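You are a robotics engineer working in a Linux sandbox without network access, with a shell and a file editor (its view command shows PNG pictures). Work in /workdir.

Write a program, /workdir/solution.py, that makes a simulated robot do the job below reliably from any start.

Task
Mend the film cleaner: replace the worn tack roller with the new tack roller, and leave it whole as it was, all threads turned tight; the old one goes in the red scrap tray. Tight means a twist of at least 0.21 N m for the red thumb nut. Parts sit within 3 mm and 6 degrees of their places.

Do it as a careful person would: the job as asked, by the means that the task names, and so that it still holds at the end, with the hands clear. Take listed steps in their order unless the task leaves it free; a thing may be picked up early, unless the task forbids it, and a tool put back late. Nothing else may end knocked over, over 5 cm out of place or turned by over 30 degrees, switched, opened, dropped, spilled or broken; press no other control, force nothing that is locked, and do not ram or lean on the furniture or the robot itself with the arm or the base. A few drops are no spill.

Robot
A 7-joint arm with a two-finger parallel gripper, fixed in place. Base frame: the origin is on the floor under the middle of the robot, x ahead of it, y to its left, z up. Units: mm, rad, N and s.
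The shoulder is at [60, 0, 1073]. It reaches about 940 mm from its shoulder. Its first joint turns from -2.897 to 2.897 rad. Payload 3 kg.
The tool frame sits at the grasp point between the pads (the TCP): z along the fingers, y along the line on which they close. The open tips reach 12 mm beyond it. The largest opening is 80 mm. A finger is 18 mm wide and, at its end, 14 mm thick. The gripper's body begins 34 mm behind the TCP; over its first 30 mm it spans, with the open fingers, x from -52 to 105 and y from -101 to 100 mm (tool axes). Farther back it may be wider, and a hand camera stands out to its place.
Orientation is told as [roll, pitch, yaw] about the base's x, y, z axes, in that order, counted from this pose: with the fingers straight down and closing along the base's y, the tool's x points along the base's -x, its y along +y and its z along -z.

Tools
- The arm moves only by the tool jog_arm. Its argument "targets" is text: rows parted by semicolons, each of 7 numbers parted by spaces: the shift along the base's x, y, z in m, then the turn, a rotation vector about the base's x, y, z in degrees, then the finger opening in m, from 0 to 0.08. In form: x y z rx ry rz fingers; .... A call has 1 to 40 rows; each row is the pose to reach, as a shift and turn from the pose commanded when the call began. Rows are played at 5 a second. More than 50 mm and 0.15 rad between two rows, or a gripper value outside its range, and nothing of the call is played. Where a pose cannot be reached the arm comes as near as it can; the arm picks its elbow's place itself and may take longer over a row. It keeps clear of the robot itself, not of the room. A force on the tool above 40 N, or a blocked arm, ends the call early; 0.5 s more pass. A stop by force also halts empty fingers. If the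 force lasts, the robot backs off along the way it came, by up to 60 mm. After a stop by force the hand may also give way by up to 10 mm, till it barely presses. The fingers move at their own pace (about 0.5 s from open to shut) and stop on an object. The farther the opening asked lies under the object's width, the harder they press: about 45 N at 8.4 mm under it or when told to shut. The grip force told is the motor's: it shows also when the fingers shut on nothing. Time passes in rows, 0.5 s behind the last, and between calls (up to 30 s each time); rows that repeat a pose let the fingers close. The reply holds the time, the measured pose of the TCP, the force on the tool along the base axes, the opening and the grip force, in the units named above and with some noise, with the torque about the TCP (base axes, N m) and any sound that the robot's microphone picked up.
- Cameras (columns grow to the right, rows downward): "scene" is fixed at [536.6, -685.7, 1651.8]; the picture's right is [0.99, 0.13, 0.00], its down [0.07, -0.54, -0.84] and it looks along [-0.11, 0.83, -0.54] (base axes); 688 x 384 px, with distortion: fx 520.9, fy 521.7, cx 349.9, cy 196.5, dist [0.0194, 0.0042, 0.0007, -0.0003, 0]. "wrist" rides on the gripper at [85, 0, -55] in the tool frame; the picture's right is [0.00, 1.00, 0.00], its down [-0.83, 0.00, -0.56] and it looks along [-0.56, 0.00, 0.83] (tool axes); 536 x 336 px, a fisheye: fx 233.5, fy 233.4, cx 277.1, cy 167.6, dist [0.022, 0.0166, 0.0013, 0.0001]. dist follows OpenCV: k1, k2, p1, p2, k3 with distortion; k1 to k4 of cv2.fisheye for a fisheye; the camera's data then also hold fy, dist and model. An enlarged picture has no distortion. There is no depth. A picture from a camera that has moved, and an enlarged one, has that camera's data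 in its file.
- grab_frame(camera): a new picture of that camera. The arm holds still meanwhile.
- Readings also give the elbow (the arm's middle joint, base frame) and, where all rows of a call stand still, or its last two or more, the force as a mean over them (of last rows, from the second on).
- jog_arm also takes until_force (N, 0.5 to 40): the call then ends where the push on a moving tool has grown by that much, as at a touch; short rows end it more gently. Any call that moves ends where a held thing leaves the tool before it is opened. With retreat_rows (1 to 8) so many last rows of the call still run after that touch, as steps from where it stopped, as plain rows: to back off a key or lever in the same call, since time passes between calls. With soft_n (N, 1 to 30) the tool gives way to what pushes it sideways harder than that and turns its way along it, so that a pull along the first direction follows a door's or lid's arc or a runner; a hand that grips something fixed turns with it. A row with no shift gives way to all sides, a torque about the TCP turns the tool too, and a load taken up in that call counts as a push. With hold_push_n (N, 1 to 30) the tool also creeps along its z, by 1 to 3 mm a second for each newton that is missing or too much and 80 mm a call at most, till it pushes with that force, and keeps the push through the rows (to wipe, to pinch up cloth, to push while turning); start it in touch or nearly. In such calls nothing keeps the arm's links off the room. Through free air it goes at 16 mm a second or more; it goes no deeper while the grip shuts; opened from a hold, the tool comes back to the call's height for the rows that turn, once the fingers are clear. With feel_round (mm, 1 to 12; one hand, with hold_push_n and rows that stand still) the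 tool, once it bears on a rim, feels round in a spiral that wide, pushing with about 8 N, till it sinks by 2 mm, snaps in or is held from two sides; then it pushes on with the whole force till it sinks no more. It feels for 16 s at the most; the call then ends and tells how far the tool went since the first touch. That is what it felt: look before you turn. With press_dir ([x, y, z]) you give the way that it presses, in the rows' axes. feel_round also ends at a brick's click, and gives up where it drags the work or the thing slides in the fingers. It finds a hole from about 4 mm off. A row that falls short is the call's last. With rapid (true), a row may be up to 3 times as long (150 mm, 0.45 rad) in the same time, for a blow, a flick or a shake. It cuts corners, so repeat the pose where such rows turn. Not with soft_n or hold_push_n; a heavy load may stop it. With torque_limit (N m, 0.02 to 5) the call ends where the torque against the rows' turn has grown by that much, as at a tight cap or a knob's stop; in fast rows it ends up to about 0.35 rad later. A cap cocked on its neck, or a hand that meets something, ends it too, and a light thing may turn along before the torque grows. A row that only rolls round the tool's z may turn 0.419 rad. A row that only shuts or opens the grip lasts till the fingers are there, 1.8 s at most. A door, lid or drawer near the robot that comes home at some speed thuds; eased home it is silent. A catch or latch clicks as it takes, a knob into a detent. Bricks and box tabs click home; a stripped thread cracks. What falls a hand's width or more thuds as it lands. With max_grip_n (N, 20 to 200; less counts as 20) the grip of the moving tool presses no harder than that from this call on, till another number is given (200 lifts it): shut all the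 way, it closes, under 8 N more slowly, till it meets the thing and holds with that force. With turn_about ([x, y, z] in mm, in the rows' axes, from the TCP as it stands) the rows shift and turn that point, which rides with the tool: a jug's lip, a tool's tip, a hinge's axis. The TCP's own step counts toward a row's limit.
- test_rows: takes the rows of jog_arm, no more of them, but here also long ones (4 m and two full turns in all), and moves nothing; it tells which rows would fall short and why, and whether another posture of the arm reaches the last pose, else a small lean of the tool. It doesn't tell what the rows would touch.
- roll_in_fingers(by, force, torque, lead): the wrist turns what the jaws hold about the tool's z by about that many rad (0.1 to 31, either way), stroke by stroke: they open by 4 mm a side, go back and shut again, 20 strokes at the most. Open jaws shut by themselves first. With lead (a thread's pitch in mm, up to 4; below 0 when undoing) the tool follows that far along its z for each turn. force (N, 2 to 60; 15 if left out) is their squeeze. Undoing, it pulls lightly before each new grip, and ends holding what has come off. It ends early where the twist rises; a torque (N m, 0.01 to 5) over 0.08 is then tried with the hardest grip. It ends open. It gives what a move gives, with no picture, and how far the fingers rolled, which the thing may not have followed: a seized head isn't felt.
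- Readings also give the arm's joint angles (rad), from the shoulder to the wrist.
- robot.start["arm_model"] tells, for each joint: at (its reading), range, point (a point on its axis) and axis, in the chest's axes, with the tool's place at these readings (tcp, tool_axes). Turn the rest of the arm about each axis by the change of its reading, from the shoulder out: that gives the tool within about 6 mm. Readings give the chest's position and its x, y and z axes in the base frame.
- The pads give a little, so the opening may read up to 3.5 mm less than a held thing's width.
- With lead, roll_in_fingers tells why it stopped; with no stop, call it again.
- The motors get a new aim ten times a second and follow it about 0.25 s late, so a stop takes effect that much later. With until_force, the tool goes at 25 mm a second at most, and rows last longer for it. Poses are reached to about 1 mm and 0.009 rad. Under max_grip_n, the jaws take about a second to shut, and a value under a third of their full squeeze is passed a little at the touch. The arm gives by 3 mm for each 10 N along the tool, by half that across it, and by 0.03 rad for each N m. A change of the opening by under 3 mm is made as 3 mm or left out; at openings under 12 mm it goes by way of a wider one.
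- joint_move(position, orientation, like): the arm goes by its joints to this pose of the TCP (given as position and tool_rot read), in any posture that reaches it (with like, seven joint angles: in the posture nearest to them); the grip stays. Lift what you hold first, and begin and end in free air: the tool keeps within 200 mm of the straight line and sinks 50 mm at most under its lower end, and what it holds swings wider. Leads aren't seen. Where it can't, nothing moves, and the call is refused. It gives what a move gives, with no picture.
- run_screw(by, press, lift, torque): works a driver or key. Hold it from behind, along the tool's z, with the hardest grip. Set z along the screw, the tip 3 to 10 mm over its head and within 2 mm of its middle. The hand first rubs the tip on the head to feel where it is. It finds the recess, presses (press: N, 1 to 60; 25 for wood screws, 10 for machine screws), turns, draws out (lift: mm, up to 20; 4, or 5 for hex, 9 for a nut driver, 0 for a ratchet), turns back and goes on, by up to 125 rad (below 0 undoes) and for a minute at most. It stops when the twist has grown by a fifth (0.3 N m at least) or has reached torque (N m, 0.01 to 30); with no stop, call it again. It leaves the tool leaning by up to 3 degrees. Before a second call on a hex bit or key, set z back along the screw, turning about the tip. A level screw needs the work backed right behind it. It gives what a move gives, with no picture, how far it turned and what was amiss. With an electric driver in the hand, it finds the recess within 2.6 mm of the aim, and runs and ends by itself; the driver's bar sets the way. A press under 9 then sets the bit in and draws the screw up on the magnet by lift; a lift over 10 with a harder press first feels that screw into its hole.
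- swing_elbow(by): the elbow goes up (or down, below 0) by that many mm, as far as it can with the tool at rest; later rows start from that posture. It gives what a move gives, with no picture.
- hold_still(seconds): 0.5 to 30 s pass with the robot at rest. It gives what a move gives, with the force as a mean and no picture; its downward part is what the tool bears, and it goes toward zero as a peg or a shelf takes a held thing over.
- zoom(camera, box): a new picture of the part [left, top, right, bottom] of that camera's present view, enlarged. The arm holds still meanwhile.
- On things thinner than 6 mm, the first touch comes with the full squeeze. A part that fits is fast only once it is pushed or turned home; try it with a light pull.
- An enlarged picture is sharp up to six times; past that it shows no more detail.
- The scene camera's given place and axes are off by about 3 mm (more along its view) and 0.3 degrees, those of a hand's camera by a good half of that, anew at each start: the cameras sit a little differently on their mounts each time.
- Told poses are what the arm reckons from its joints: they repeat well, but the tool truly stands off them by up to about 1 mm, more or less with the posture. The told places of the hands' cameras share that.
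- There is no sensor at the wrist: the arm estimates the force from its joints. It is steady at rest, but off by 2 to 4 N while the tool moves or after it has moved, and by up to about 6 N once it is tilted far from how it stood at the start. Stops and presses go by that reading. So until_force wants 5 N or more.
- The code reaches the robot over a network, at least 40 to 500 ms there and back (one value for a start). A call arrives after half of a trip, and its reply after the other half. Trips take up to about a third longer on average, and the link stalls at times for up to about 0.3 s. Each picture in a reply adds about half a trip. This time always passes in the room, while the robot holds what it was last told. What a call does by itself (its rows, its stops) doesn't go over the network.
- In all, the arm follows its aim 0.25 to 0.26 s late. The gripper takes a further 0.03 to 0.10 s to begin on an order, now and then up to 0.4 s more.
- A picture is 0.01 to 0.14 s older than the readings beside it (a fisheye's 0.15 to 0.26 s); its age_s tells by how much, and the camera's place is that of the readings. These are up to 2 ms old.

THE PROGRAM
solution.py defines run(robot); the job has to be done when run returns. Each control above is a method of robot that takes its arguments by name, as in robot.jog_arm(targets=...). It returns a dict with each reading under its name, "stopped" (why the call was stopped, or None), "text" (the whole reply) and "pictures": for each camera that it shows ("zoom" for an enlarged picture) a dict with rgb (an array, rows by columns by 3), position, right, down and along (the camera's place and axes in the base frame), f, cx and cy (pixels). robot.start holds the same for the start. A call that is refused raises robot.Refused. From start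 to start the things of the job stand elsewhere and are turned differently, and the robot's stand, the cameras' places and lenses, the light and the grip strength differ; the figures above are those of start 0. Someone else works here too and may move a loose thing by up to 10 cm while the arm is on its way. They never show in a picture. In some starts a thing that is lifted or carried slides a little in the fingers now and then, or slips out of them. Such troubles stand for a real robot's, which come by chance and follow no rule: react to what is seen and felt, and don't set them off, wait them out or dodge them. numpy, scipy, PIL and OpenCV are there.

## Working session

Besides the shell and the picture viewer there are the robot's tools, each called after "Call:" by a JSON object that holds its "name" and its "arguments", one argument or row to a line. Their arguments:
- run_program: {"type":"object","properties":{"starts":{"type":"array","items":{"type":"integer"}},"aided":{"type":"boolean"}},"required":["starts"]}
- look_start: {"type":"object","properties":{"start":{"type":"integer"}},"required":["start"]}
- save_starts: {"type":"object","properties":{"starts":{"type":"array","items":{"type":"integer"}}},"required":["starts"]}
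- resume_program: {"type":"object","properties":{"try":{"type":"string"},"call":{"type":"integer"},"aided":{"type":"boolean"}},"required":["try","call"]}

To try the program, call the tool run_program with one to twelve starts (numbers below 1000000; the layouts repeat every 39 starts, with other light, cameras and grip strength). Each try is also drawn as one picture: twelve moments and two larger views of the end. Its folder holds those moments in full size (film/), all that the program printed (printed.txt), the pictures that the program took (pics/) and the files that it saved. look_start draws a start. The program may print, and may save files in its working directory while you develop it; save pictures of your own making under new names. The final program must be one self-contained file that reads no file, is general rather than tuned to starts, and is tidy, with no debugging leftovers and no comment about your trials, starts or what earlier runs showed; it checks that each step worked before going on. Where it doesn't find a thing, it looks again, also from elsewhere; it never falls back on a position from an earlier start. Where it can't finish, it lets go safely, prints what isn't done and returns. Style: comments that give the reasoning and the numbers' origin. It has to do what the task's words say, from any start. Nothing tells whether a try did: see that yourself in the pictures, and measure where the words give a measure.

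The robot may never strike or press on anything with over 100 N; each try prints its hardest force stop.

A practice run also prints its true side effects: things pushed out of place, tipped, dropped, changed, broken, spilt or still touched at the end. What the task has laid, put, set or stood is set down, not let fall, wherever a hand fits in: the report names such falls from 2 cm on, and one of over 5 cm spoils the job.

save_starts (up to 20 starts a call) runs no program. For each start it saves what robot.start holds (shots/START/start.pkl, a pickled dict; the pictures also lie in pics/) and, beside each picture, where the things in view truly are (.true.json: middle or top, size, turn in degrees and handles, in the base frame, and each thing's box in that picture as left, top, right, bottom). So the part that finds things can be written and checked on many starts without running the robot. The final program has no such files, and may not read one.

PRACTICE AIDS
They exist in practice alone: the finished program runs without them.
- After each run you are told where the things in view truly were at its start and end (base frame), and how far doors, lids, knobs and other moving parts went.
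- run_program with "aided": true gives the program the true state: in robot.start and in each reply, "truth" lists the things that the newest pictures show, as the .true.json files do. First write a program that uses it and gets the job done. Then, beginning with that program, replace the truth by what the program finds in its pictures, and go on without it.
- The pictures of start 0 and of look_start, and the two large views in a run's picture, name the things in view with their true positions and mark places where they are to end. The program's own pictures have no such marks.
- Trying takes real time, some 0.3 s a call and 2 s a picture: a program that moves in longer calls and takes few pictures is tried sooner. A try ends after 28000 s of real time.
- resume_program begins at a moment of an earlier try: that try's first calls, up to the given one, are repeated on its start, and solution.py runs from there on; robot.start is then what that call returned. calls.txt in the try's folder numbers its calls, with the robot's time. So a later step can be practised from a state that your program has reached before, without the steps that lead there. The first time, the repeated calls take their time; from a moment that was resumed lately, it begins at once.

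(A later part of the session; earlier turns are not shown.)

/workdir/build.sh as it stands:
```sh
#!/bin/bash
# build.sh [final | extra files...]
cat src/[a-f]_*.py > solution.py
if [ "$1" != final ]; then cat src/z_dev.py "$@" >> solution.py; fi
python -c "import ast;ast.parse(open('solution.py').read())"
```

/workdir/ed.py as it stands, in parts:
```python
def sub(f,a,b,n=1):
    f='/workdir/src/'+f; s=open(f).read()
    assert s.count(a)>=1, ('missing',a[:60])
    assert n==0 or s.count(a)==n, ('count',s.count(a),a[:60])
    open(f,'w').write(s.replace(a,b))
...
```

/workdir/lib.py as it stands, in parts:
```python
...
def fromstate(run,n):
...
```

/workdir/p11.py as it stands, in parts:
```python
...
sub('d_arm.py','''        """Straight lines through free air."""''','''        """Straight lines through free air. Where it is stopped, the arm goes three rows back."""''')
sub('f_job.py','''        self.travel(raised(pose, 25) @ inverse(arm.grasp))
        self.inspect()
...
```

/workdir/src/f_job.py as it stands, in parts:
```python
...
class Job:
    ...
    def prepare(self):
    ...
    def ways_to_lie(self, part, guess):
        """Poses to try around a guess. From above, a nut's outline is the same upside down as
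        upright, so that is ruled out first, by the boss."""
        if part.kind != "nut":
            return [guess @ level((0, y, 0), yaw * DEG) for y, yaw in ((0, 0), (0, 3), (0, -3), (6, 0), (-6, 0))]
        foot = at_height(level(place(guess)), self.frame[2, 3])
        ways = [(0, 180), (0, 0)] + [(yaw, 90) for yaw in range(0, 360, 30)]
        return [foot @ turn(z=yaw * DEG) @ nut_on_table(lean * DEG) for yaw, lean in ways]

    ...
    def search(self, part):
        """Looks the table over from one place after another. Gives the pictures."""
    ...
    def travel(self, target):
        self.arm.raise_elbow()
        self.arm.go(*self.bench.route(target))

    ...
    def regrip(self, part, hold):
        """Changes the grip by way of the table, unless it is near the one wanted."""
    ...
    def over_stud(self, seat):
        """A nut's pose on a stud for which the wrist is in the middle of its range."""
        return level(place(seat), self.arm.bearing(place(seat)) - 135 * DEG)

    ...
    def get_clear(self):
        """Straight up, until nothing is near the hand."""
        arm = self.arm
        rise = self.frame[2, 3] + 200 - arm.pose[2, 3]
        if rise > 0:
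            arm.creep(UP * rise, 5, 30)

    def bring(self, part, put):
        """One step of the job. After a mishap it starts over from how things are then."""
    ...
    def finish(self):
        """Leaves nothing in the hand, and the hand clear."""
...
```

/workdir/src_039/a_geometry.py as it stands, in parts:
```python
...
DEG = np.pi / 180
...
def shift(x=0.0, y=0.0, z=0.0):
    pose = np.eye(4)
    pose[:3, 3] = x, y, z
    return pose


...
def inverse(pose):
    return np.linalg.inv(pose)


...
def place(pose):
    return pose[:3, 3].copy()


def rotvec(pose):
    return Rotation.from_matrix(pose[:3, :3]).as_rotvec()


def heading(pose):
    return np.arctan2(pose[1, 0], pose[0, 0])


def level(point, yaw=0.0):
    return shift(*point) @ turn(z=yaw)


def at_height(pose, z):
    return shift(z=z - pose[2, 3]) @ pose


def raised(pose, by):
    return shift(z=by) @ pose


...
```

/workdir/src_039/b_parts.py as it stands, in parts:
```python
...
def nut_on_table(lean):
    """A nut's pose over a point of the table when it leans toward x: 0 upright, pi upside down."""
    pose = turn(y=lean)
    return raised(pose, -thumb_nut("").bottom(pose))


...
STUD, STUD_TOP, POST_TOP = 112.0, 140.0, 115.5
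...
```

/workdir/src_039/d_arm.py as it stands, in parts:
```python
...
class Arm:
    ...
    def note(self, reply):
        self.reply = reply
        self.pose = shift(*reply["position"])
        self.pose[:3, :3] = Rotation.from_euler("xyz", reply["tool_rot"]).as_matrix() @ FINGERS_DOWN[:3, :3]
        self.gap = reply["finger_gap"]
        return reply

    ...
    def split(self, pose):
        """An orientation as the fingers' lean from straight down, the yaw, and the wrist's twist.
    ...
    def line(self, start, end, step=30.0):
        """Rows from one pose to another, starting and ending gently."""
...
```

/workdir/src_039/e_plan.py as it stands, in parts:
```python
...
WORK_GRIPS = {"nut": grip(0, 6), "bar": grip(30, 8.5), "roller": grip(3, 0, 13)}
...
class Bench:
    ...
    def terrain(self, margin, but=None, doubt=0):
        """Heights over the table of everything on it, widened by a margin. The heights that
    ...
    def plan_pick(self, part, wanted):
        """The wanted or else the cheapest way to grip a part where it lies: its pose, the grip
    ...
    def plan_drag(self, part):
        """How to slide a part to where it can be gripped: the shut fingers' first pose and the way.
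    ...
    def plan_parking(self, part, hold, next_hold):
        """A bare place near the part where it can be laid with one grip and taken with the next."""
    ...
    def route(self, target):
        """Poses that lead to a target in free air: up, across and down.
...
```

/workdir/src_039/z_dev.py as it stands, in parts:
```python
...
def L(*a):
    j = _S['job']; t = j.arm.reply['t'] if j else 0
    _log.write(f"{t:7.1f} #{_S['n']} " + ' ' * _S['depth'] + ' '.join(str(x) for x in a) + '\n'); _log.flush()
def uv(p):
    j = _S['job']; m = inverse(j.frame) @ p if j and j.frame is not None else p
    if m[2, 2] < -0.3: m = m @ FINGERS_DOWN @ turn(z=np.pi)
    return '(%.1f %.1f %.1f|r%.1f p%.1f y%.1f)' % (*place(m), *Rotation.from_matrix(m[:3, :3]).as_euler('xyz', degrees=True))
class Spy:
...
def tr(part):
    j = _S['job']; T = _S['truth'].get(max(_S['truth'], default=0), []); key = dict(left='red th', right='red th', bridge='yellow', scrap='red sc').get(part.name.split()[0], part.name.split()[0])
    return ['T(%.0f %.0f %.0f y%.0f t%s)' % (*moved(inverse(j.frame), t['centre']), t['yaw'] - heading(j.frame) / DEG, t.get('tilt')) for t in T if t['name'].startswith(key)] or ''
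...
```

View /workdir/pics/v.png

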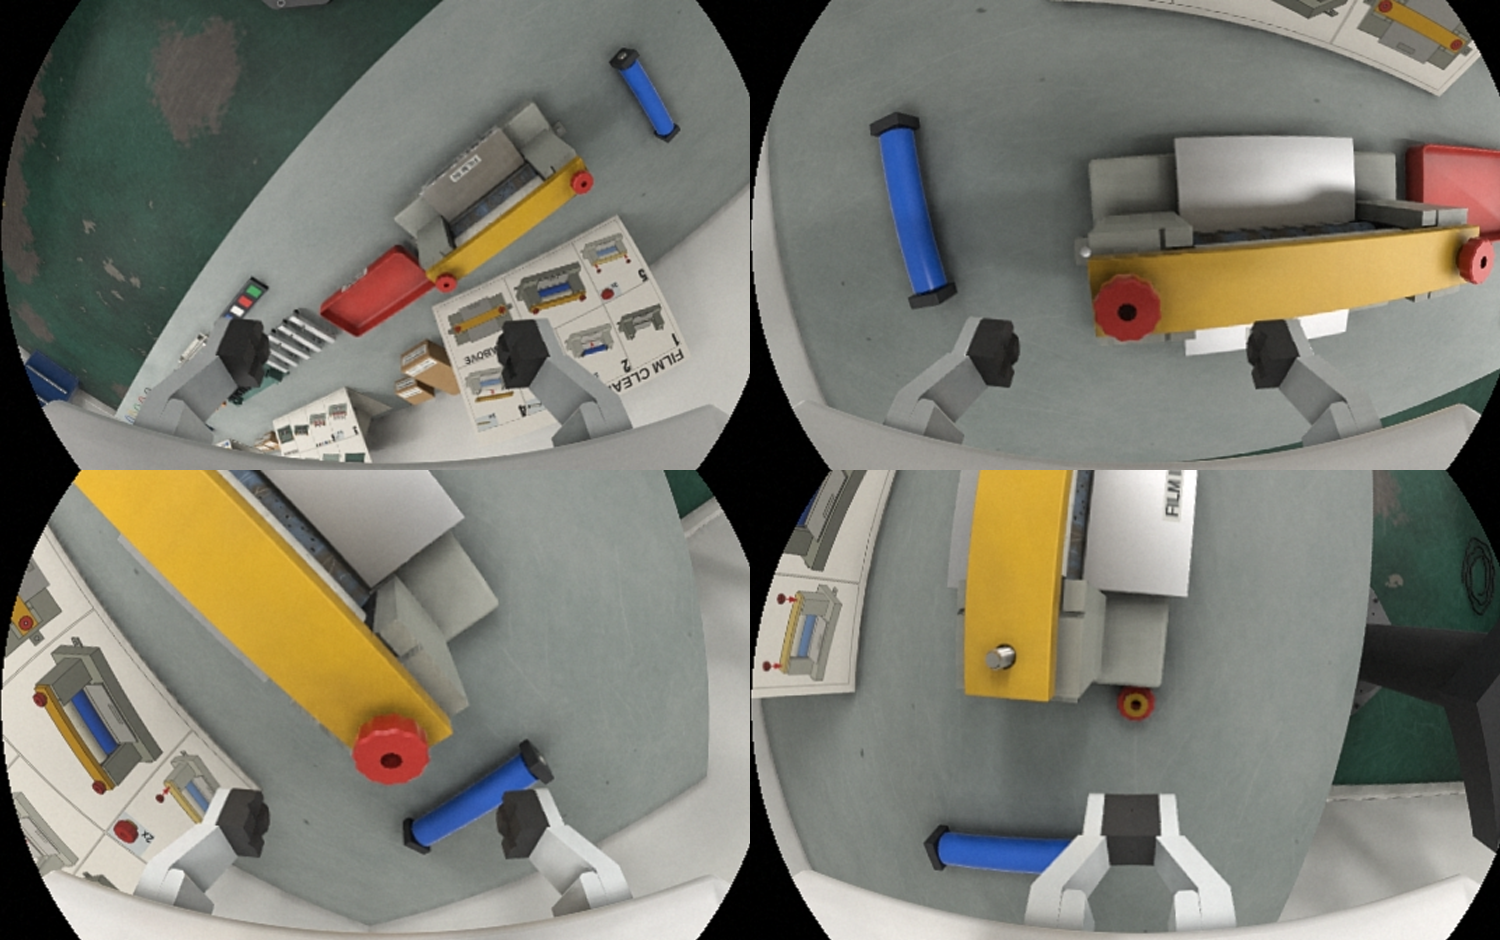

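```bash
cd /workdir && python - <<'E'
from ed import *
sub('f_job.py','''        foot = at_height(level(place(guess)), self.frame[2, 3])
''','''        # A flat nut's yaw does not show. Square to the machine, it can be gripped close beside it.
        foot = at_height(level(place(guess), heading(self.frame)), self.frame[2, 3])
''')
E
cat > n2.py <<'E'
from lib import *
import multiprocessing as mp
run=sys.argv[1]; j=fromstate(run,int(sorted(glob.glob(run+'/state*.pkl'))[0][-8:-4])); b=j.bench; a=j.arm; nut=j.nuts[0]; nut.seat=None
T=b.terrain(0,nut)
def one(x):
    u,v,lean=x; rng=np.random.default_rng(abs(u*1000+v))
    nut.pose=j.frame@level((u,v,0),rng.uniform(0,6.28) if lean==90 else 0)@nut_on_table(lean*DEG)
    if T[np.linalg.norm(b.grid-(u,v),axis=-1)<12].max()>0: return '#'
    if b.plan_pick(nut,WORK_GRIPS['nut']): return '.'
    try: b.plan_drag(nut); return 'd'
    except Mishap: return 'X'
U=list(range(-212,213,10)); V=list(range(132,-133,-11))
with mp.Pool(os.cpu_count()) as p:
    for lean in map(int,sys.argv[2:]):
        r=p.map(one,[(u,v,lean) for v in V for u in U],chunksize=4)
        print(lean); [print('%5d'%v,''.join(r[i*len(U):(i+1)*len(U)])) for i,v in enumerate(V)]
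E
nproc; time OMP_NUM_THREADS=1 python n2.py runs/040_start419 0 90
```

```text
2
Still running in the background as job /tmp/bash_jobs.1000/00fe54a262ee (pid 11035).
```

```bash
cat /tmp/bash_jobs.1000/00fe54a262ee/stdout /tmp/bash_jobs.1000/00fe54a262ee/stderr
```

```text
2
0
  132 ..X.........XXXXXXXXXXXXXXXXXXX.XXXXXX##X##
  121 ...XXXXXXXXXXXXXXXXXXXXXXXXXXXXXXXXXXXXXX..
  110 ..X.XXX###XX####XXXXXXXXXXXXXXXXXXXX##XXXXX
   99 ....X#####XX####.......XXXXXXXXXXXX####XXXX
   88 ....######XXX#################XXXXX########
   77 ....#######################################
   66 ...#################################XX#####
   55 ...#################################XX#####
   44 ...#################################XX#####
   33 ....################################XX#####
   22 ....X######################################
   11 ...########################################
    0 ...########################################
  -11 ....#######################################
  -22 ...########################################
  -33 ...#################################XXX####
  -44 ....################################XXXX...
  -55 ....################################XXXX...
  -66 ....################################XXX....
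  -77 ....################################.......
  -88 .....##..XXXX#################XXXX.........
  -99 ...........................................
 -110 ...........................................
 -121 ...........................................
 -132 ...........................................
90
  132 .XX.XXX.XXXXX.XXXXXXXXXXXXXXXXXXXXXXXX##X##
  121 X..XXXXXXXXXXXXXXXXXXXXXXXXXXXXXXXXXXXXXXXX
  110 .XXXXXX###XX####XXXXXXXXXXXXXXXXXXXX##XXXXX
   99 .X.XX#####XX####XXXXXXXXXXXXXXXXXXX####XXXX
   88 .Xd.######XXX#################XXXXX########
   77 d...#######################################
   66 ...#################################XX#####
   55 dXX#################################XX#####
   44 .d.#################################XX#####
   33 ..XX################################XX#####
   22 dXXXX######################################
   11 ..X########################################
    0 d..########################################
  -11 .dXX#######################################
  -22 ..d########################################
  -33 ...#################################XXX####
  -44 d...################################XXXXXXX
  -55 ..d.################################XXXXdd.
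  -66 ....################################XXX....
  -77 ....################################X.d..d.
  -88 ....d##XXXXXX#################XXXXXXdd..d..
  -99 ....d.d.dddXddddXXdXXdXXXXdddddXdd.ddd..d..
 -110 ......d..dddd..d..dd.ddd.d.ddd.d......d....
 -121 .........ddd...d..d.dddd...d.....ddd.......
 -132 .....d.d.....dd....d........ddd.dddd.......

real	14m54.936s
user	25m8.024s
sys	4m22.946s
```

```bash
cd /workdir && cat > t_drop.py <<'E'

# ---- dev: drop test
def drop_once(job, part, rng, lo, hi):
    arm = job.arm
    job.regrip(part, WORK_GRIPS[part.kind])
    seat = job.over_stud(job.seats[part]) if part.kind == 'nut' else job.frame @ shift(z=STUD_TOP + part.half[2] - 20)
    job.travel(raised(seat, 30) @ inverse(arm.grasp))
    pose = job.bench.plan_parking(part, inverse(arm.grasp), WORK_GRIPS[part.kind])
    rows = []
    for t in job.bench.route(raised(pose, 25) @ inverse(arm.grasp)):
        rows += arm.line(rows[-1] if rows else arm.pose, t)
    far = np.array([np.linalg.norm((place(r) - place(seat))[:2]) for r in rows]); d = rng.uniform(lo, hi)
    k = int(np.argmax(far > min(d, far.max() - 1))); rows = rows[:k + 3][-40:]; k = len(rows) - 3
    start = arm.pose
    txt = "; ".join(" ".join(f"{v:.6f}" for v in (*(place(p) - place(start)) / 1000, *rotvec(p @ inverse(start)) / DEG, (part.width + 8 if i >= k - 1 else 0) / 1000)) for i, p in enumerate(rows))
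    arm.note(arm.robot.jog_arm(targets=txt)); arm.opening = part.width + 8
    part.lost_at, arm.held = arm.pose @ arm.grasp, None
    arm.note(arm.robot.hold_still(seconds=1.5))
    L('DROP', part.name, round(d), uv(rows[k]), 'to', uv(pose))
    job.get_clear()
def run(robot):
    t0 = time.time(); job = Job(Spy(robot)); rng = np.random.default_rng(int(abs(robot.start['position'][0]) * 1000 + robot.start['pictures']['wrist']['rgb'].sum()) % 99991)
    job.prepare()
    for nut in job.nuts[::rng.choice((1, -1))]:
        try:
            job.bring(nut, lambda p: None)
            for n in range(9):
                if job.arm.reply['t'] > 1300: break
                try: drop_once(job, nut, rng, 12, 95)
                except Mishap as e: L('setup failed', e)
                job.bring(nut, lambda p: job.regrip(p, WORK_GRIPS['nut'])); L('RECOVERED')
            job.bring(nut, job.park)
        except Mishap as e: L('LOST', e, tr(nut)); job.finish()
        if job.arm.reply['t'] > 1000: break
    L('end; real', int(time.time() - t0))
E
./build.sh t_drop.py && echo ok
```

```text
ok
```

Call:
{"name": "run_program", "arguments": {
  "starts": [423,424,425,426,427,428,429,430],
  "aided": true
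}}

```text
start 423: the program ran to its end; ended at 1253 s after 362 calls; force stops 0; side effects: none; picture: runs/041_start423/film.png
truly, at the start (base frame, mm): new tack roller middle [355.0, 609.0, 758.0], turned 139.0 degrees; white adhesive roll middle [541.0, 421.0, 837.0], turned -45.0 degrees; yellow bridge bar middle [541.0, 421.0, 862.0], turned -45.0 degrees; red thumb nut middle [462.0, 500.0, 877.0], turned -45.0 degrees; red thumb nut middle [620.0, 342.0, 877.0], turned -45.0 degrees; worn tack roller middle [541.0, 421.0, 801.0], turned -45.0 degrees; red scrap tray top [767.0, 237.0, 744.0], turned -45.0 degrees
truly, at the end (base frame, mm): new tack roller middle [355.0, 609.0, 758.0], turned 139.0 degrees; white adhesive roll middle [541.0, 421.0, 837.0], turned -45.0 degrees; yellow bridge bar middle [541.0, 421.0, 862.0], turned -45.0 degrees; red thumb nut middle [564.0, 305.0, 777.0], turned -20.0 degrees; worn tack roller middle [541.0, 421.0, 801.0], turned -45.0 degrees; red scrap tray top [767.0, 237.0, 744.0], turned -45.0 degrees; leaflet middle [594.0, 652.0, 873.0], turned -44.0 degrees
solution.py:1673: UserWarning: Gimbal lock detected. Setting third angle to zero since it is not possible to uniquely determine all angles.
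  if after: L(name, *after(self, r, *a))
Trying again: the hand has no room at the right thumb nut.
Trying again: the hand has no room at the right thumb nut.
Trying again: the hand has no room at the right thumb nut.
Trying again: the hand has no room at the right thumb nut.
Trying again: the hand has no room at the right thumb nut.
Trying again: the hand has no room at the right thumb nut.
Trying again: the hand has no room at the right thumb nut.
Trying again: the hand has no room at the right thumb nut.
Trying again: the left thumb nut does not stay in one place.
Trying again: the hand has no room at the left thumb nut.
Trying again: the hand has no room at the left thumb nut.
Trying again: the hand has no room at the left thumb nut.
Trying again: the left thumb nut does not stay in one place.
Trying again: the left thumb nut does not stay in one place.
Trying again: the left thumb nut does not stay in one place.
Trying again: the hand has no room at the left thumb nut.

start 424: the program ran to its end; ended at 782 s after 147 calls; force stops 0; side effects: fc nut on the floor; picture: runs/041_start424/film.png
truly, at the start (base frame, mm): new tack roller middle [260.0, 704.0, 758.0], turned -173.0 degrees; white adhesive roll middle [506.0, 527.0, 837.0], turned -45.0 degrees; yellow bridge bar middle [506.0, 527.0, 862.0], turned -45.0 degrees; red thumb nut middle [426.0, 606.0, 877.0], turned -45.0 degrees; red thumb nut middle [585.0, 448.0, 877.0], turned -45.0 degrees; worn tack roller middle [506.0, 527.0, 801.0], turned -45.0 degrees; red scrap tray top [732.0, 343.0, 744.0], turned -45.0 degrees
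truly, at the end (base frame, mm): new tack roller middle [260.0, 704.0, 758.0], turned -173.0 degrees; white adhesive roll middle [506.0, 527.0, 837.0], turned -45.0 degrees; yellow bridge bar middle [506.0, 527.0, 862.0], turned -45.0 degrees; red thumb nut middle [314.0, 678.0, 749.0], turned -3.0 degrees; worn tack roller middle [506.0, 527.0, 801.0], turned -45.0 degrees; red scrap tray top [732.0, 343.0, 744.0], turned -45.0 degrees
Trying again: the hand has no room at the left thumb nut.
Trying again: the hand has no room at the left thumb nut.
Trying again: the hand has no room at the left thumb nut.
Trying again: the hand has no room at the left thumb nut.
Trying again: the hand has no room at the left thumb nut.
Trying again: the hand has no room at the left thumb nut.
Trying again: the hand has no room at the left thumb nut.
Trying again: the hand has no room at the left thumb nut.
Trying again: the hand has no room at the right thumb nut.
Trying again: the hand has no room at the right thumb nut.
Trying again: the hand has no room at the right thumb nut.
Trying again: the hand has no room at the right thumb nut.
Trying again: the hand has no room at the right thumb nut.
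Trying again: the hand has no room at the right thumb nut.
Trying again: the hand has no room at the right thumb nut.
Trying again: the hand has no room at the right thumb nut.

start 425: the program ran to its end; ended at 1111 s after 231 calls; force stops 0; side effects: none; picture: runs/041_start425/film.png
truly, at the start (base frame, mm): new tack roller middle [337.0, 689.0, 758.0], turned 22.0 degrees; white adhesive roll middle [541.0, 491.0, 837.0], turned -45.0 degrees; yellow bridge bar middle [541.0, 491.0, 862.0], turned -45.0 degrees; red thumb nut middle [462.0, 571.0, 877.0], turned -45.0 degrees; red thumb nut middle [620.0, 412.0, 877.0], turned -45.0 degrees; worn tack roller middle [541.0, 491.0, 801.0], turned -45.0 degrees; red scrap tray top [767.0, 308.0, 744.0], turned -45.0 degrees
truly, at the end (base frame, mm): new tack roller middle [337.0, 689.0, 758.0], turned 22.0 degrees; white adhesive roll middle [541.0, 491.0, 837.0], turned -45.0 degrees; yellow bridge bar middle [541.0, 491.0, 862.0], turned -45.0 degrees; red thumb nut middle [462.0, 571.0, 884.0], turned -42.0 degrees; red thumb nut middle [627.0, 341.0, 749.0], turned -176.0 degrees; worn tack roller middle [541.0, 491.0, 801.0], turned -45.0 degrees; red scrap tray top [768.0, 308.0, 744.0], turned -46.0 degrees
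Trying again: the hand has no room at the left thumb nut.
Trying again: the hand has no room at the left thumb nut.
Trying again: the hand has no room at the left thumb nut.
Trying again: the hand has no room at the left thumb nut.
Trying again: the hand has no room at the left thumb nut.
Trying again: the hand has no room at the left thumb nut.
Trying again: the hand has no room at the left thumb nut.
Trying again: the hand has no room at the left thumb nut.
Trying again: the hand has no room at the right thumb nut.
Trying again: the hand has no room at the right thumb nut.
Trying again: the hand has no room at the right thumb nut.
Trying again: the hand has no room at the right thumb nut.
Trying again: the hand has no room at the right thumb nut.
Trying again: the hand has no room at the right thumb nut.
Trying again: the hand has no room at the right thumb nut.
Trying again: the hand has no room at the right thumb nut.

start 426: the program ran to its end; ended at 784 s after 128 calls; force stops 0; side effects: fc nut on the floor; picture: runs/041_start426/film.png
truly, at the start (base frame, mm): new tack roller middle [362.0, 820.0, 758.0], turned -110.0 degrees; white adhesive roll middle [435.0, 527.0, 837.0], turned -45.0 degrees; yellow bridge bar middle [435.0, 527.0, 862.0], turned -45.0 degrees; red thumb nut middle [356.0, 606.0, 877.0], turned -45.0 degrees; red thumb nut middle [514.0, 448.0, 877.0], turned -45.0 degrees; worn tack roller middle [435.0, 527.0, 801.0], turned -45.0 degrees; red scrap tray top [661.0, 343.0, 744.0], turned -45.0 degrees
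truly, at the end (base frame, mm): new tack roller middle [362.0, 820.0, 758.0], turned -110.0 degrees; white adhesive roll middle [435.0, 527.0, 837.0], turned -45.0 degrees; yellow bridge bar middle [435.0, 527.0, 862.0], turned -45.0 degrees; red thumb nut middle [298.0, 1241.0, 755.0], turned 171.0 degrees; worn tack roller middle [435.0, 527.0, 801.0], turned -45.0 degrees; red scrap tray top [661.0, 343.0, 744.0], turned -45.0 degrees; leaflet middle [644.0, 664.0, 873.0], turned -33.0 degrees
Trying again: the hand has no room at the right thumb nut.
Trying again: the hand has no room at the right thumb nut.
Trying again: the hand has no room at the right thumb nut.
Trying again: the hand has no room at the right thumb nut.
Trying again: the hand has no room at the right thumb nut.
Trying again: the hand has no room at the right thumb nut.
Trying again: the hand has no room at the right thumb nut.
Trying again: the hand has no room at the right thumb nut.
solution.py:1673: UserWarning: Gimbal lock detected. Setting third angle to zero since it is not possible to uniquely determine all angles.
  if after: L(name, *after(self, r, *a))
Trying again: a place to look from is out of reach.
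Trying again: a place to look from is out of reach.
Trying again: a place to look from is out of reach.
Trying again: a place to look from is out of reach.
Trying again: a place to look from is out of reach.
Trying again: a place to look from is out of reach.
Trying again: a place to look from is out of reach.
Trying again: a place to look from is out of reach.

start 427: the program ran to its end; ended at 931 s after 163 calls; force stops 0; side effects: fc nut on the floor; fc nut on the floor; picture: runs/041_start427/film.png
truly, at the start (base frame, mm): new tack roller middle [723.0, 250.0, 758.0], turned -139.0 degrees; white adhesive roll middle [730.0, -85.0, 837.0], turned -90.0 degrees; yellow bridge bar middle [730.0, -85.0, 862.0], turned -90.0 degrees; red thumb nut middle [730.0, 27.0, 877.0], turned -90.0 degrees; red thumb nut middle [730.0, -197.0, 877.0], turned -90.0 degrees; worn tack roller middle [730.0, -85.0, 801.0], turned -90.0 degrees; red scrap tray top [740.0, -287.0, 748.0], turned 178.0 degrees
truly, at the end (base frame, mm): new tack roller middle [723.0, 250.0, 758.0], turned -139.0 degrees; white adhesive roll middle [730.0, -85.0, 837.0], turned -90.0 degrees; yellow bridge bar middle [730.0, -85.0, 862.0], turned -90.0 degrees; worn tack roller middle [730.0, -85.0, 801.0], turned -90.0 degrees; red scrap tray top [740.0, -287.0, 748.0], turned 178.0 degrees; red scrap tray middle [740.0, -288.0, 759.0], turned 178.0 degrees
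Trying again: the hand has no room at the left thumb nut.
solution.py:1673: UserWarning: Gimbal lock detected. Setting third angle to zero since it is not possible to uniquely determine all angles.
  if after: L(name, *after(self, r, *a))
Trying again: the hand has no room at the left thumb nut.
Trying again: the hand has no room at the left thumb nut.
Trying again: the hand has no room at the left thumb nut.
Trying again: the hand has no room at the left thumb nut.
Trying again: the hand has no room at the left thumb nut.
Trying again: the hand has no room at the left thumb nut.
Trying again: the hand has no room at the left thumb nut.
Trying again: the hand has no room at the right thumb nut.
Trying again: the hand has no room at the right thumb nut.
Trying again: the hand has no room at the right thumb nut.
Trying again: the hand has no room at the right thumb nut.
Trying again: the hand has no room at the right thumb nut.
Trying again: the hand has no room at the right thumb nut.
Trying again: the hand has no room at the right thumb nut.
Trying again: the hand has no room at the right thumb nut.

start 428: the program ran to its end; ended at 1930 s after 356 calls; force stops 0; side effects: fc nut on the floor; picture: runs/041_start428/film.png
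truly, at the start (base frame, mm): new tack roller middle [263.0, 662.0, 758.0], turned -122.0 degrees; white adhesive roll middle [506.0, 598.0, 837.0], turned -45.0 degrees; yellow bridge bar middle [506.0, 598.0, 862.0], turned -45.0 degrees; red thumb nut middle [426.0, 677.0, 877.0], turned -45.0 degrees; red thumb nut middle [585.0, 518.0, 877.0], turned -45.0 degrees; worn tack roller middle [506.0, 598.0, 801.0], turned -45.0 degrees; red scrap tray top [732.0, 414.0, 744.0], turned -45.0 degrees
truly, at the end (base frame, mm): new tack roller middle [263.0, 662.0, 758.0], turned -122.0 degrees; white adhesive roll middle [506.0, 598.0, 837.0], turned -45.0 degrees; yellow bridge bar middle [506.0, 598.0, 862.0], turned -45.0 degrees; red thumb nut middle [-13.0, 187.0, 55.0], turned -161.0 degrees; red thumb nut middle [541.0, 357.0, 9.0], turned 110.0 degrees; worn tack roller middle [506.0, 598.0, 801.0], turned -45.0 degrees; red scrap tray top [732.0, 414.0, 744.0], turned -45.0 degrees
solution.py:1673: UserWarning: Gimbal lock detected. Setting third angle to zero since it is not possible to uniquely determine all angles.
  if after: L(name, *after(self, r, *a))
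Trying again: the hand has no room at the left thumb nut.
Trying again: the hand has no room at the left thumb nut.
Trying again: the hand has no room at the left thumb nut.
Trying again: the hand has no room at the left thumb nut.
Trying again: the hand has no room at the left thumb nut.
Trying again: the hand has no room at the left thumb nut.
Trying again: the hand has no room at the left thumb nut.
Trying again: the hand has no room at the left thumb nut.
Trying again: the hand has no room at the right thumb nut.
Trying again: the hand has no room at the right thumb nut.
Trying again: the hand has no room at the right thumb nut.
Trying again: the hand has no room at the right thumb nut.
Trying again: the hand has no room at the right thumb nut.
Trying again: the hand has no room at the right thumb nut.
Trying again: the hand has no room at the right thumb nut.
Trying again: the hand has no room at the right thumb nut.

start 429: the program ran to its end; ended at 1506 s after 460 calls; force stops 0; side effects: none; picture: runs/041_start429/film.png
truly, at the start (base frame, mm): new tack roller middle [142.0, 724.0, 758.0], turned -160.0 degrees; white adhesive roll middle [470.0, 491.0, 837.0], turned -45.0 degrees; yellow bridge bar middle [470.0, 491.0, 862.0], turned -45.0 degrees; red thumb nut middle [391.0, 571.0, 877.0], turned -45.0 degrees; red thumb nut middle [549.0, 412.0, 877.0], turned -45.0 degrees; worn tack roller middle [470.0, 491.0, 801.0], turned -45.0 degrees; red scrap tray top [697.0, 308.0, 744.0], turned -45.0 degrees
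truly, at the end (base frame, mm): new tack roller middle [142.0, 724.0, 758.0], turned -159.0 degrees; white adhesive roll middle [470.0, 491.0, 837.0], turned -45.0 degrees; yellow bridge bar middle [470.0, 491.0, 862.0], turned -45.0 degrees; red thumb nut middle [237.0, 597.0, 752.0], turned -5.0 degrees; red thumb nut middle [165.0, 434.0, 755.0], turned -34.0 degrees; worn tack roller middle [470.0, 491.0, 801.0], turned -45.0 degrees; red scrap tray top [697.0, 308.0, 744.0], turned -45.0 degrees
Trying again: the hand has no room at the right thumb nut.
Trying again: the hand has no room at the right thumb nut.
Trying again: the hand has no room at the right thumb nut.
Trying again: the hand has no room at the right thumb nut.
Trying again: the hand has no room at the right thumb nut.
Trying again: the hand has no room at the right thumb nut.
Trying again: the hand has no room at the right thumb nut.
Trying again: the hand has no room at the right thumb nut.
Trying again: the hand has no room at the right thumb nut.
Trying again: the hand has no room at the right thumb nut.
Trying again: the hand has no room at the right thumb nut.
Trying again: the hand has no room at the right thumb nut.
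Trying again: the hand has no room at the right thumb nut.

start 430: the program ran to its end; ended at 1201 s after 259 calls; force stops 0; side effects: fc nut on the floor; fc nut on the floor; picture: runs/041_start430/film.png
truly, at the start (base frame, mm): new tack roller middle [279.0, 711.0, 758.0], turned -150.0 degrees; white adhesive roll middle [541.0, 562.0, 837.0], turned -45.0 degrees; yellow bridge bar middle [541.0, 562.0, 862.0], turned -45.0 degrees; red thumb nut middle [462.0, 641.0, 877.0], turned -45.0 degrees; red thumb nut middle [620.0, 483.0, 877.0], turned -45.0 degrees; worn tack roller middle [541.0, 562.0, 801.0], turned -45.0 degrees; red scrap tray top [767.0, 378.0, 744.0], turned -45.0 degrees
truly, at the end (base frame, mm): new tack roller middle [279.0, 711.0, 758.0], turned -150.0 degrees; white adhesive roll middle [541.0, 562.0, 837.0], turned -45.0 degrees; yellow bridge bar middle [541.0, 562.0, 862.0], turned -45.0 degrees; worn tack roller middle [541.0, 562.0, 801.0], turned -45.0 degrees; red scrap tray top [767.0, 378.0, 744.0], turned -45.0 degrees; leaflet middle [678.0, 752.0, 873.0], turned -50.0 degrees
Trying again: the hand has no room at the right thumb nut.
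Trying again: the hand has no room at the right thumb nut.
Trying again: the hand has no room at the right thumb nut.
solution.py:1673: UserWarning: Gimbal lock detected. Setting third angle to zero since it is not possible to uniquely determine all angles.
  if after: L(name, *after(self, r, *a))
Trying again: the hand has no room at the right thumb nut.
Trying again: the hand has no room at the right thumb nut.
Trying again: the hand has no room at the right thumb nut.
Trying again: the hand has no room at the right thumb nut.
Trying again: the hand has no room at the right thumb nut.
Trying again: the hand has no room at the left thumb nut.
Trying again: the hand has no room at the left thumb nut.
Trying again: the hand has no room at the left thumb nut.
Trying again: the hand has no room at the left thumb nut.
Trying again: the hand has no room at the left thumb nut.
Trying again: the hand has no room at the left thumb nut.
Trying again: the hand has no room at the left thumb nut.
Trying again: the hand has no room at the left thumb nut.
```

```bash
cd /workdir && cat > lg3.py <<'E'
import sys,glob,re
for f in sorted(glob.glob(f'runs/{sys.argv[1]}_*/log.txt')):
    print(f.split('/')[1]); cur=None
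    for l in open(f):
        l=re.sub(r'\s+',' ',l)
        if ' DROP ' in l:
            m=re.search(r'#(\d+) DROP (\w+).* (\d+) \((\S+) (\S+) .*to \((\S+) (\S+)',l); cur=f'  #{m[1]} {m[2][0]} at {float(m[4]):.0f},{float(m[5]):.0f} '; first=True; nf=0
        elif cur and first and (' spot ' in l or ' seated ' in l):
            m=re.search(r'(spot|seated) .*?(True|False) (\(.*?\)|False)',l); cur+=f'{m[1]} {m[2][0]} {m[3] if m[2]=="True" else ""} '
            if m[2]=='True' or m[1]=='spot': first=False; cur+=' '.join(re.findall(r'T\(.*?\)',l))+' '
        elif cur and ' drag ' in l and '!!' not in l and nf<3: cur+='d'; nf+=1
        elif cur and ' search ' in l and nf<3: cur+='s'; nf+=1
        elif cur and ('RECOVERED' in l or 'LOST' in l): print(cur,'OK' if 'RECOV' in l else 'LOST'); cur=None
E
python lg3.py 041
```

```text
041_start423
  #49 r at 88,-95 spot F  T(-112 0 137 y0 t0) T(98 -65 37 y25 t0) sss LOST
  #132 l at -179,-61 spot F  T(-345 215 15 y221 t90) T(98 -65 37 y25 t0) sss LOST
041_start424
  #49 l at -136,-29 spot T (-243.7 -27.2 8.5|r0.0 p0.0 y175.7) T(-243 -29 9 y42 t180) T(112 0 137 y0 t0) ddd LOST
  #100 r at 137,-98 spot F  T(-243 -29 9 y42 t180) T(774 -351 -731 y-27 t0) ssd LOST
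041_start425
  #55 l at -122,-16 spot F  T(-112 1 145 y3 t0) T(112 0 138 y0 t0) sss LOST
  #139 r at 170,-85 spot T (162.6 -114.5 8.5|r0.0 p0.0 y1.2) T(-112 1 145 y3 t0) T(163 -114 10 y-79 t0)  OK
  #156 r at 148,-52 spot T (145.7 -129.2 8.5|r0.0 p0.0 y176.2) T(-112 1 145 y3 t0) T(113 -1 168 y-70 t1)  OK
  #194 r at 159,-68 spot T (166.7 -44.3 8.5|r0.0 p0.0 y175.7) T(-112 1 145 y3 t0) T(167 -45 10 y-131 t180) ddd LOST
041_start426
  #51 r at 146,-49 spot F  T(-112 0 137 y-0 t0) T(5044 -2317 -725 y-13 t90) ssd LOST
  #120 l at -151,-23 spot F  T(-602 408 15 y216 t90) T(5023 -2312 -725 y167 t90) s LOST
041_start427
  #52 l at -146,-56 spot F  T(-495 434 -725 y-82 t90) T(112 0 137 y-0 t0) sdd LOST
  #107 r at 98,-61 spot F  T(-495 434 -725 y-82 t90) T(1217 -56 -725 y147 t90) ssd LOST
041_start428
  #49 l at -103,-68 spot F  T(-76 -657 -685 y-116 t0) T(113 -0 137 y-0 t0) sss LOST
  #215 r at 110,-37 spot F  T(-76 -657 -685 y-116 t0) T(195 -145 -731 y155 t180) sss LOST
041_start429
  #50 r at 161,-60 spot T (230.2 -203.7 8.5|r0.0 p0.0 y178.4) T(-112 0 137 y0 t0) T(113 0 167 y-5 t1)  OK
  #88 r at 146,-41 spot T (214.2 -156.9 8.5|r0.0 p0.0 y-0.7) T(-112 0 137 y0 t0) T(213 -156 9 y77 t0)  OK
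  #105 r at 176,-78 spot T (158.6 -54.7 8.5|r0.0 p0.0 y1.8) T(-112 0 137 y0 t0) T(159 -55 9 y108 t0) ddd OK
  #163 r at 176,-78 spot T (184.3 -57.7 8.5|r0.0 p0.0 y177.0) T(-112 0 137 y0 t0) T(113 0 167 y114 t0) d OK
  #217 r at 161,-60 spot T (350.3 -53.4 8.5|r0.0 p0.0 y176.0) T(-112 0 137 y0 t0) T(111 0 167 y149 t0)  OK
  #256 r at 176,-78 spot F  T(-112 0 137 y0 t0) T(-175 -257 15 y11 t94) ssd LOST
  #329 l at -156,-23 spot T (-291.0 -80.5 8.5|r0.0 p0.0 y0.1) T(-112 0 166 y0 t0) T(-175 -257 15 y11 t94)  OK
  #369 l at -181,-37 spot T (-294.8 -69.1 8.5|r0.0 p0.0 y-177.6) T(-295 -69 9 y-83 t180) T(-175 -257 15 y11 t94)  OK
041_start430
  #50 r at 161,-60 spot F  T(-112 -0 137 y0 t0) T(276 -299 -731 y-22 t180) ssd LOST
  #176 l at -125,-37 spot F  T(250 342 -731 y95 t180) T(276 -299 -731 y-22 t180) ssd LOST
```

```bash
cd /workdir && grep -h "spot.*nut True" runs/041_*/log.txt | sed -E 's/ +/ /g; s/ thumb nut True//' | awk '{$1="";print}' | python -c "
import sys,re
seen=set()
for l in sys.stdin:
    m=re.search(r'\((\S+) (\S+) (\S+)\|.*?\) \((\S+), (\S+)\)',l); T=[tuple(map(float,t)) for t in re.findall(r'T\((\S+) (\S+) (\S+) ',l)]
    p=tuple(map(float,m.groups()[:3])); ok=any(abs(t[0]-p[0])+abs(t[1]-p[1])<25 for t in T)
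    k=(round(p[0]/15),round(p[1]/15))
    if (not ok or p[2]>9 or float(m[5])<.9) and k not in seen: seen.add(k); print(ok,l[:95].strip())
" | head -50; grep -n "new tack" runs/041_start424/log.txt | head -2
```

```text
False #56 spot right (-323.1 260.2 14.6|r71.2 p90.0 y0.0) (0.92, 0.92) n 25 ['T(-112 0 137 y0 t0)',
False #59 spot right (-222.5 288.6 14.6|r32.7 p90.0 y0.0) (0.0, 0.0) n 56 ['T(-112 0 137 y0 t0)', 'T
False #62 spot right (-203.2 244.5 14.6|r110.0 p90.0 y0.0) (0.0, 0.0) n 56 ['T(-112 0 137 y0 t0)', '
False #68 spot right (-321.6 259.5 14.6|r76.1 p90.0 y0.0) (0.99, 0.99) n 25 ['T(-112 0 137 y0 t0)',
False #83 spot right (-201.0 244.6 14.6|r113.5 p90.0 y0.0) (0.0, 0.0) n 56 ['T(-112 0 137 y0 t0)', '
False #313 spot left (-219.7 294.6 14.6|r146.8 p90.0 y0.0) (0.81, 0.81) n 19 ['T(-345 215 15 y221 t9
False #107 spot right (218.5 88.3 8.5|r0.0 p0.0 y-3.6) (0.0, 0.16) n 112 ['T(-243 -29 9 y42 t180)',
True #113 spot right (-236.5 -29.2 8.5|r0.0 p0.0 y-177.4) (0.88, 0.89) n 57 ['T(-243 -29 9 y42 t180
False #62 spot left (217.1 87.7 8.5|r0.0 p0.0 y-9.4) (0.0, 0.1) n 112 ['T(-112 1 145 y3 t0)', 'T(112
False #71 spot left (128.6 253.4 8.5|r0.0 p0.0 y-9.5) (0.53, 0.56) n 112 ['T(-112 1 145 y3 t0)', 'T(
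False #160 spot right (145.7 -129.2 8.5|r0.0 p0.0 y176.2) (1.0, 1.0) n 2 ['T(-112 1 145 y3 t0)', 'T(
True #127 spot left (-599.8 401.8 14.6|r1.3 p90.0 y0.0) (1.0, 1.0) n 5 ['T(-602 408 15 y216 t90)',
False #59 spot left (179.8 134.6 8.5|r0.0 p0.0 y-10.1) (0.0, 0.17) n 112 ['T(-495 434 -725 y-82 t90)
False #62 spot left (171.8 141.4 8.5|r0.0 p0.0 y-7.5) (0.0, 0.16) n 112 ['T(-495 434 -725 y-82 t90)'
False #114 spot right (219.6 131.1 8.5|r0.0 p0.0 y-12.7) (0.0, 0.19) n 112 ['T(-495 434 -725 y-82 t9
False #126 spot right (191.9 133.3 8.5|r0.0 p0.0 y24.8) (0.0, 0.16) n 112 ['T(-495 434 -725 y-82 t90
False #149 spot right (168.7 126.3 8.5|r0.0 p0.0 y2.3) (0.0, 0.23) n 56 ['T(-495 434 -725 y-82 t90)'
False #59 spot left (336.8 88.0 8.5|r0.0 p0.0 y-12.7) (0.0, 0.14) n 112 ['T(-76 -657 -685 y-116 t0)'
False #62 spot left (400.0 33.7 14.6|r6.8 p90.0 y0.0) (0.0, 0.15) n 140 ['T(-76 -657 -685 y-116 t0)'
False #65 spot left (417.2 45.5 14.6|r153.1 p90.0 y0.0) (0.83, 0.83) n 104 ['T(-76 -657 -685 y-116 t
False #80 spot left (223.9 280.1 14.6|r122.7 p90.0 y0.0) (0.0, 0.25) n 112 ['T(-76 -657 -685 y-116 t
False #104 spot left (216.9 275.2 8.5|r0.0 p0.0 y-10.1) (0.88, 0.88) n 59 ['T(-76 -657 -685 y-116 t0
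False #113 spot left (216.7 278.4 8.5|r0.0 p0.0 y-11.2) (0.94, 0.88) n 87 ['T(-76 -657 -685 y-116 t0
False #122 spot left (218.5 275.0 8.5|r0.0 p0.0 y-11.7) (0.84, 0.83) n 59 ['T(-76 -657 -685 y-116 t0
False #161 spot left (414.6 81.7 8.5|r0.0 p0.0 y-16.9) (0.0, 0.11) n 112 ['T(-76 -657 -685 y-116 t0)
False #225 spot right (347.9 89.1 8.5|r0.0 p0.0 y-13.2) (0.0, 0.22) n 112 ['T(-76 -657 -685 y-116 t0
False #228 spot right (395.7 -8.1 14.6|r89.7 p90.0 y0.0) (0.0, 0.14) n 140 ['T(-76 -657 -685 y-116 t
False #240 spot right (384.7 93.4 14.6|r146.1 p90.0 y0.0) (0.0, 0.3) n 56 ['T(-76 -657 -685 y-116 t0
False #267 spot right (373.4 90.7 14.6|r113.9 p90.0 y0.0) (0.0, 0.15) n 112 ['T(-76 -657 -685 y-116
False #54 spot right (230.2 -203.7 8.5|r0.0 p0.0 y178.4) (1.0, 1.0) n 1 ['T(-112 0 137 y0 t0)', 'T(1
False #167 spot right (184.3 -57.7 8.5|r0.0 p0.0 y177.0) (1.0, 1.0) n 2 ['T(-112 0 137 y0 t0)', 'T(1
False #221 spot right (350.3 -53.4 8.5|r0.0 p0.0 y176.0) (0.88, 0.94) n 2 ['T(-112 0 137 y0 t0)', 'T
True #242 spot right (308.6 -153.3 8.5|r0.0 p0.0 y7.5) (0.07, 0.08) n 56 ['T(-112 0 137 y0 t0)', 'T
False #333 spot left (-291.0 -80.5 8.5|r0.0 p0.0 y0.1) (0.0, 0.08) n 56 ['T(-112 0 166 y0 t0)', 'T(-
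False #336 spot left (-294.9 -81.0 8.5|r0.0 p0.0 y-178.2) (1.0, 1.0) n 1 ['T(-112 0 166 y0 t0)', 'T(
True #394 spot left (-244.0 -91.4 8.5|r0.0 p0.0 y13.3) (0.03, 0.09) n 56 ['T(-249 -92 12 y29 t42)',
False #84 spot right (-125.2 338.8 8.5|r0.0 p0.0 y-0.4) (1.0, 0.62) n 3 ['T(-112 -0 137 y0 t0)', 'T(
False #93 spot right (-125.2 334.3 14.6|r137.1 p90.0 y0.0) (0.92, 0.92) n 19 ['T(-112 -0 137 y0 t0)'
False #132 spot right (413.5 -9.8 8.5|r0.0 p0.0 y-20.6) (0.0, 0.11) n 112 ['T(-112 -0 137 y0 t0)', '
3:   72.7 #37 spot new tack roller True (-296.1 -48.3 18.0|r0.0 p0.0 y52.1) (0.83, 0.91) n 1 ['T(-299 -49 18 y-128 t0)']
```

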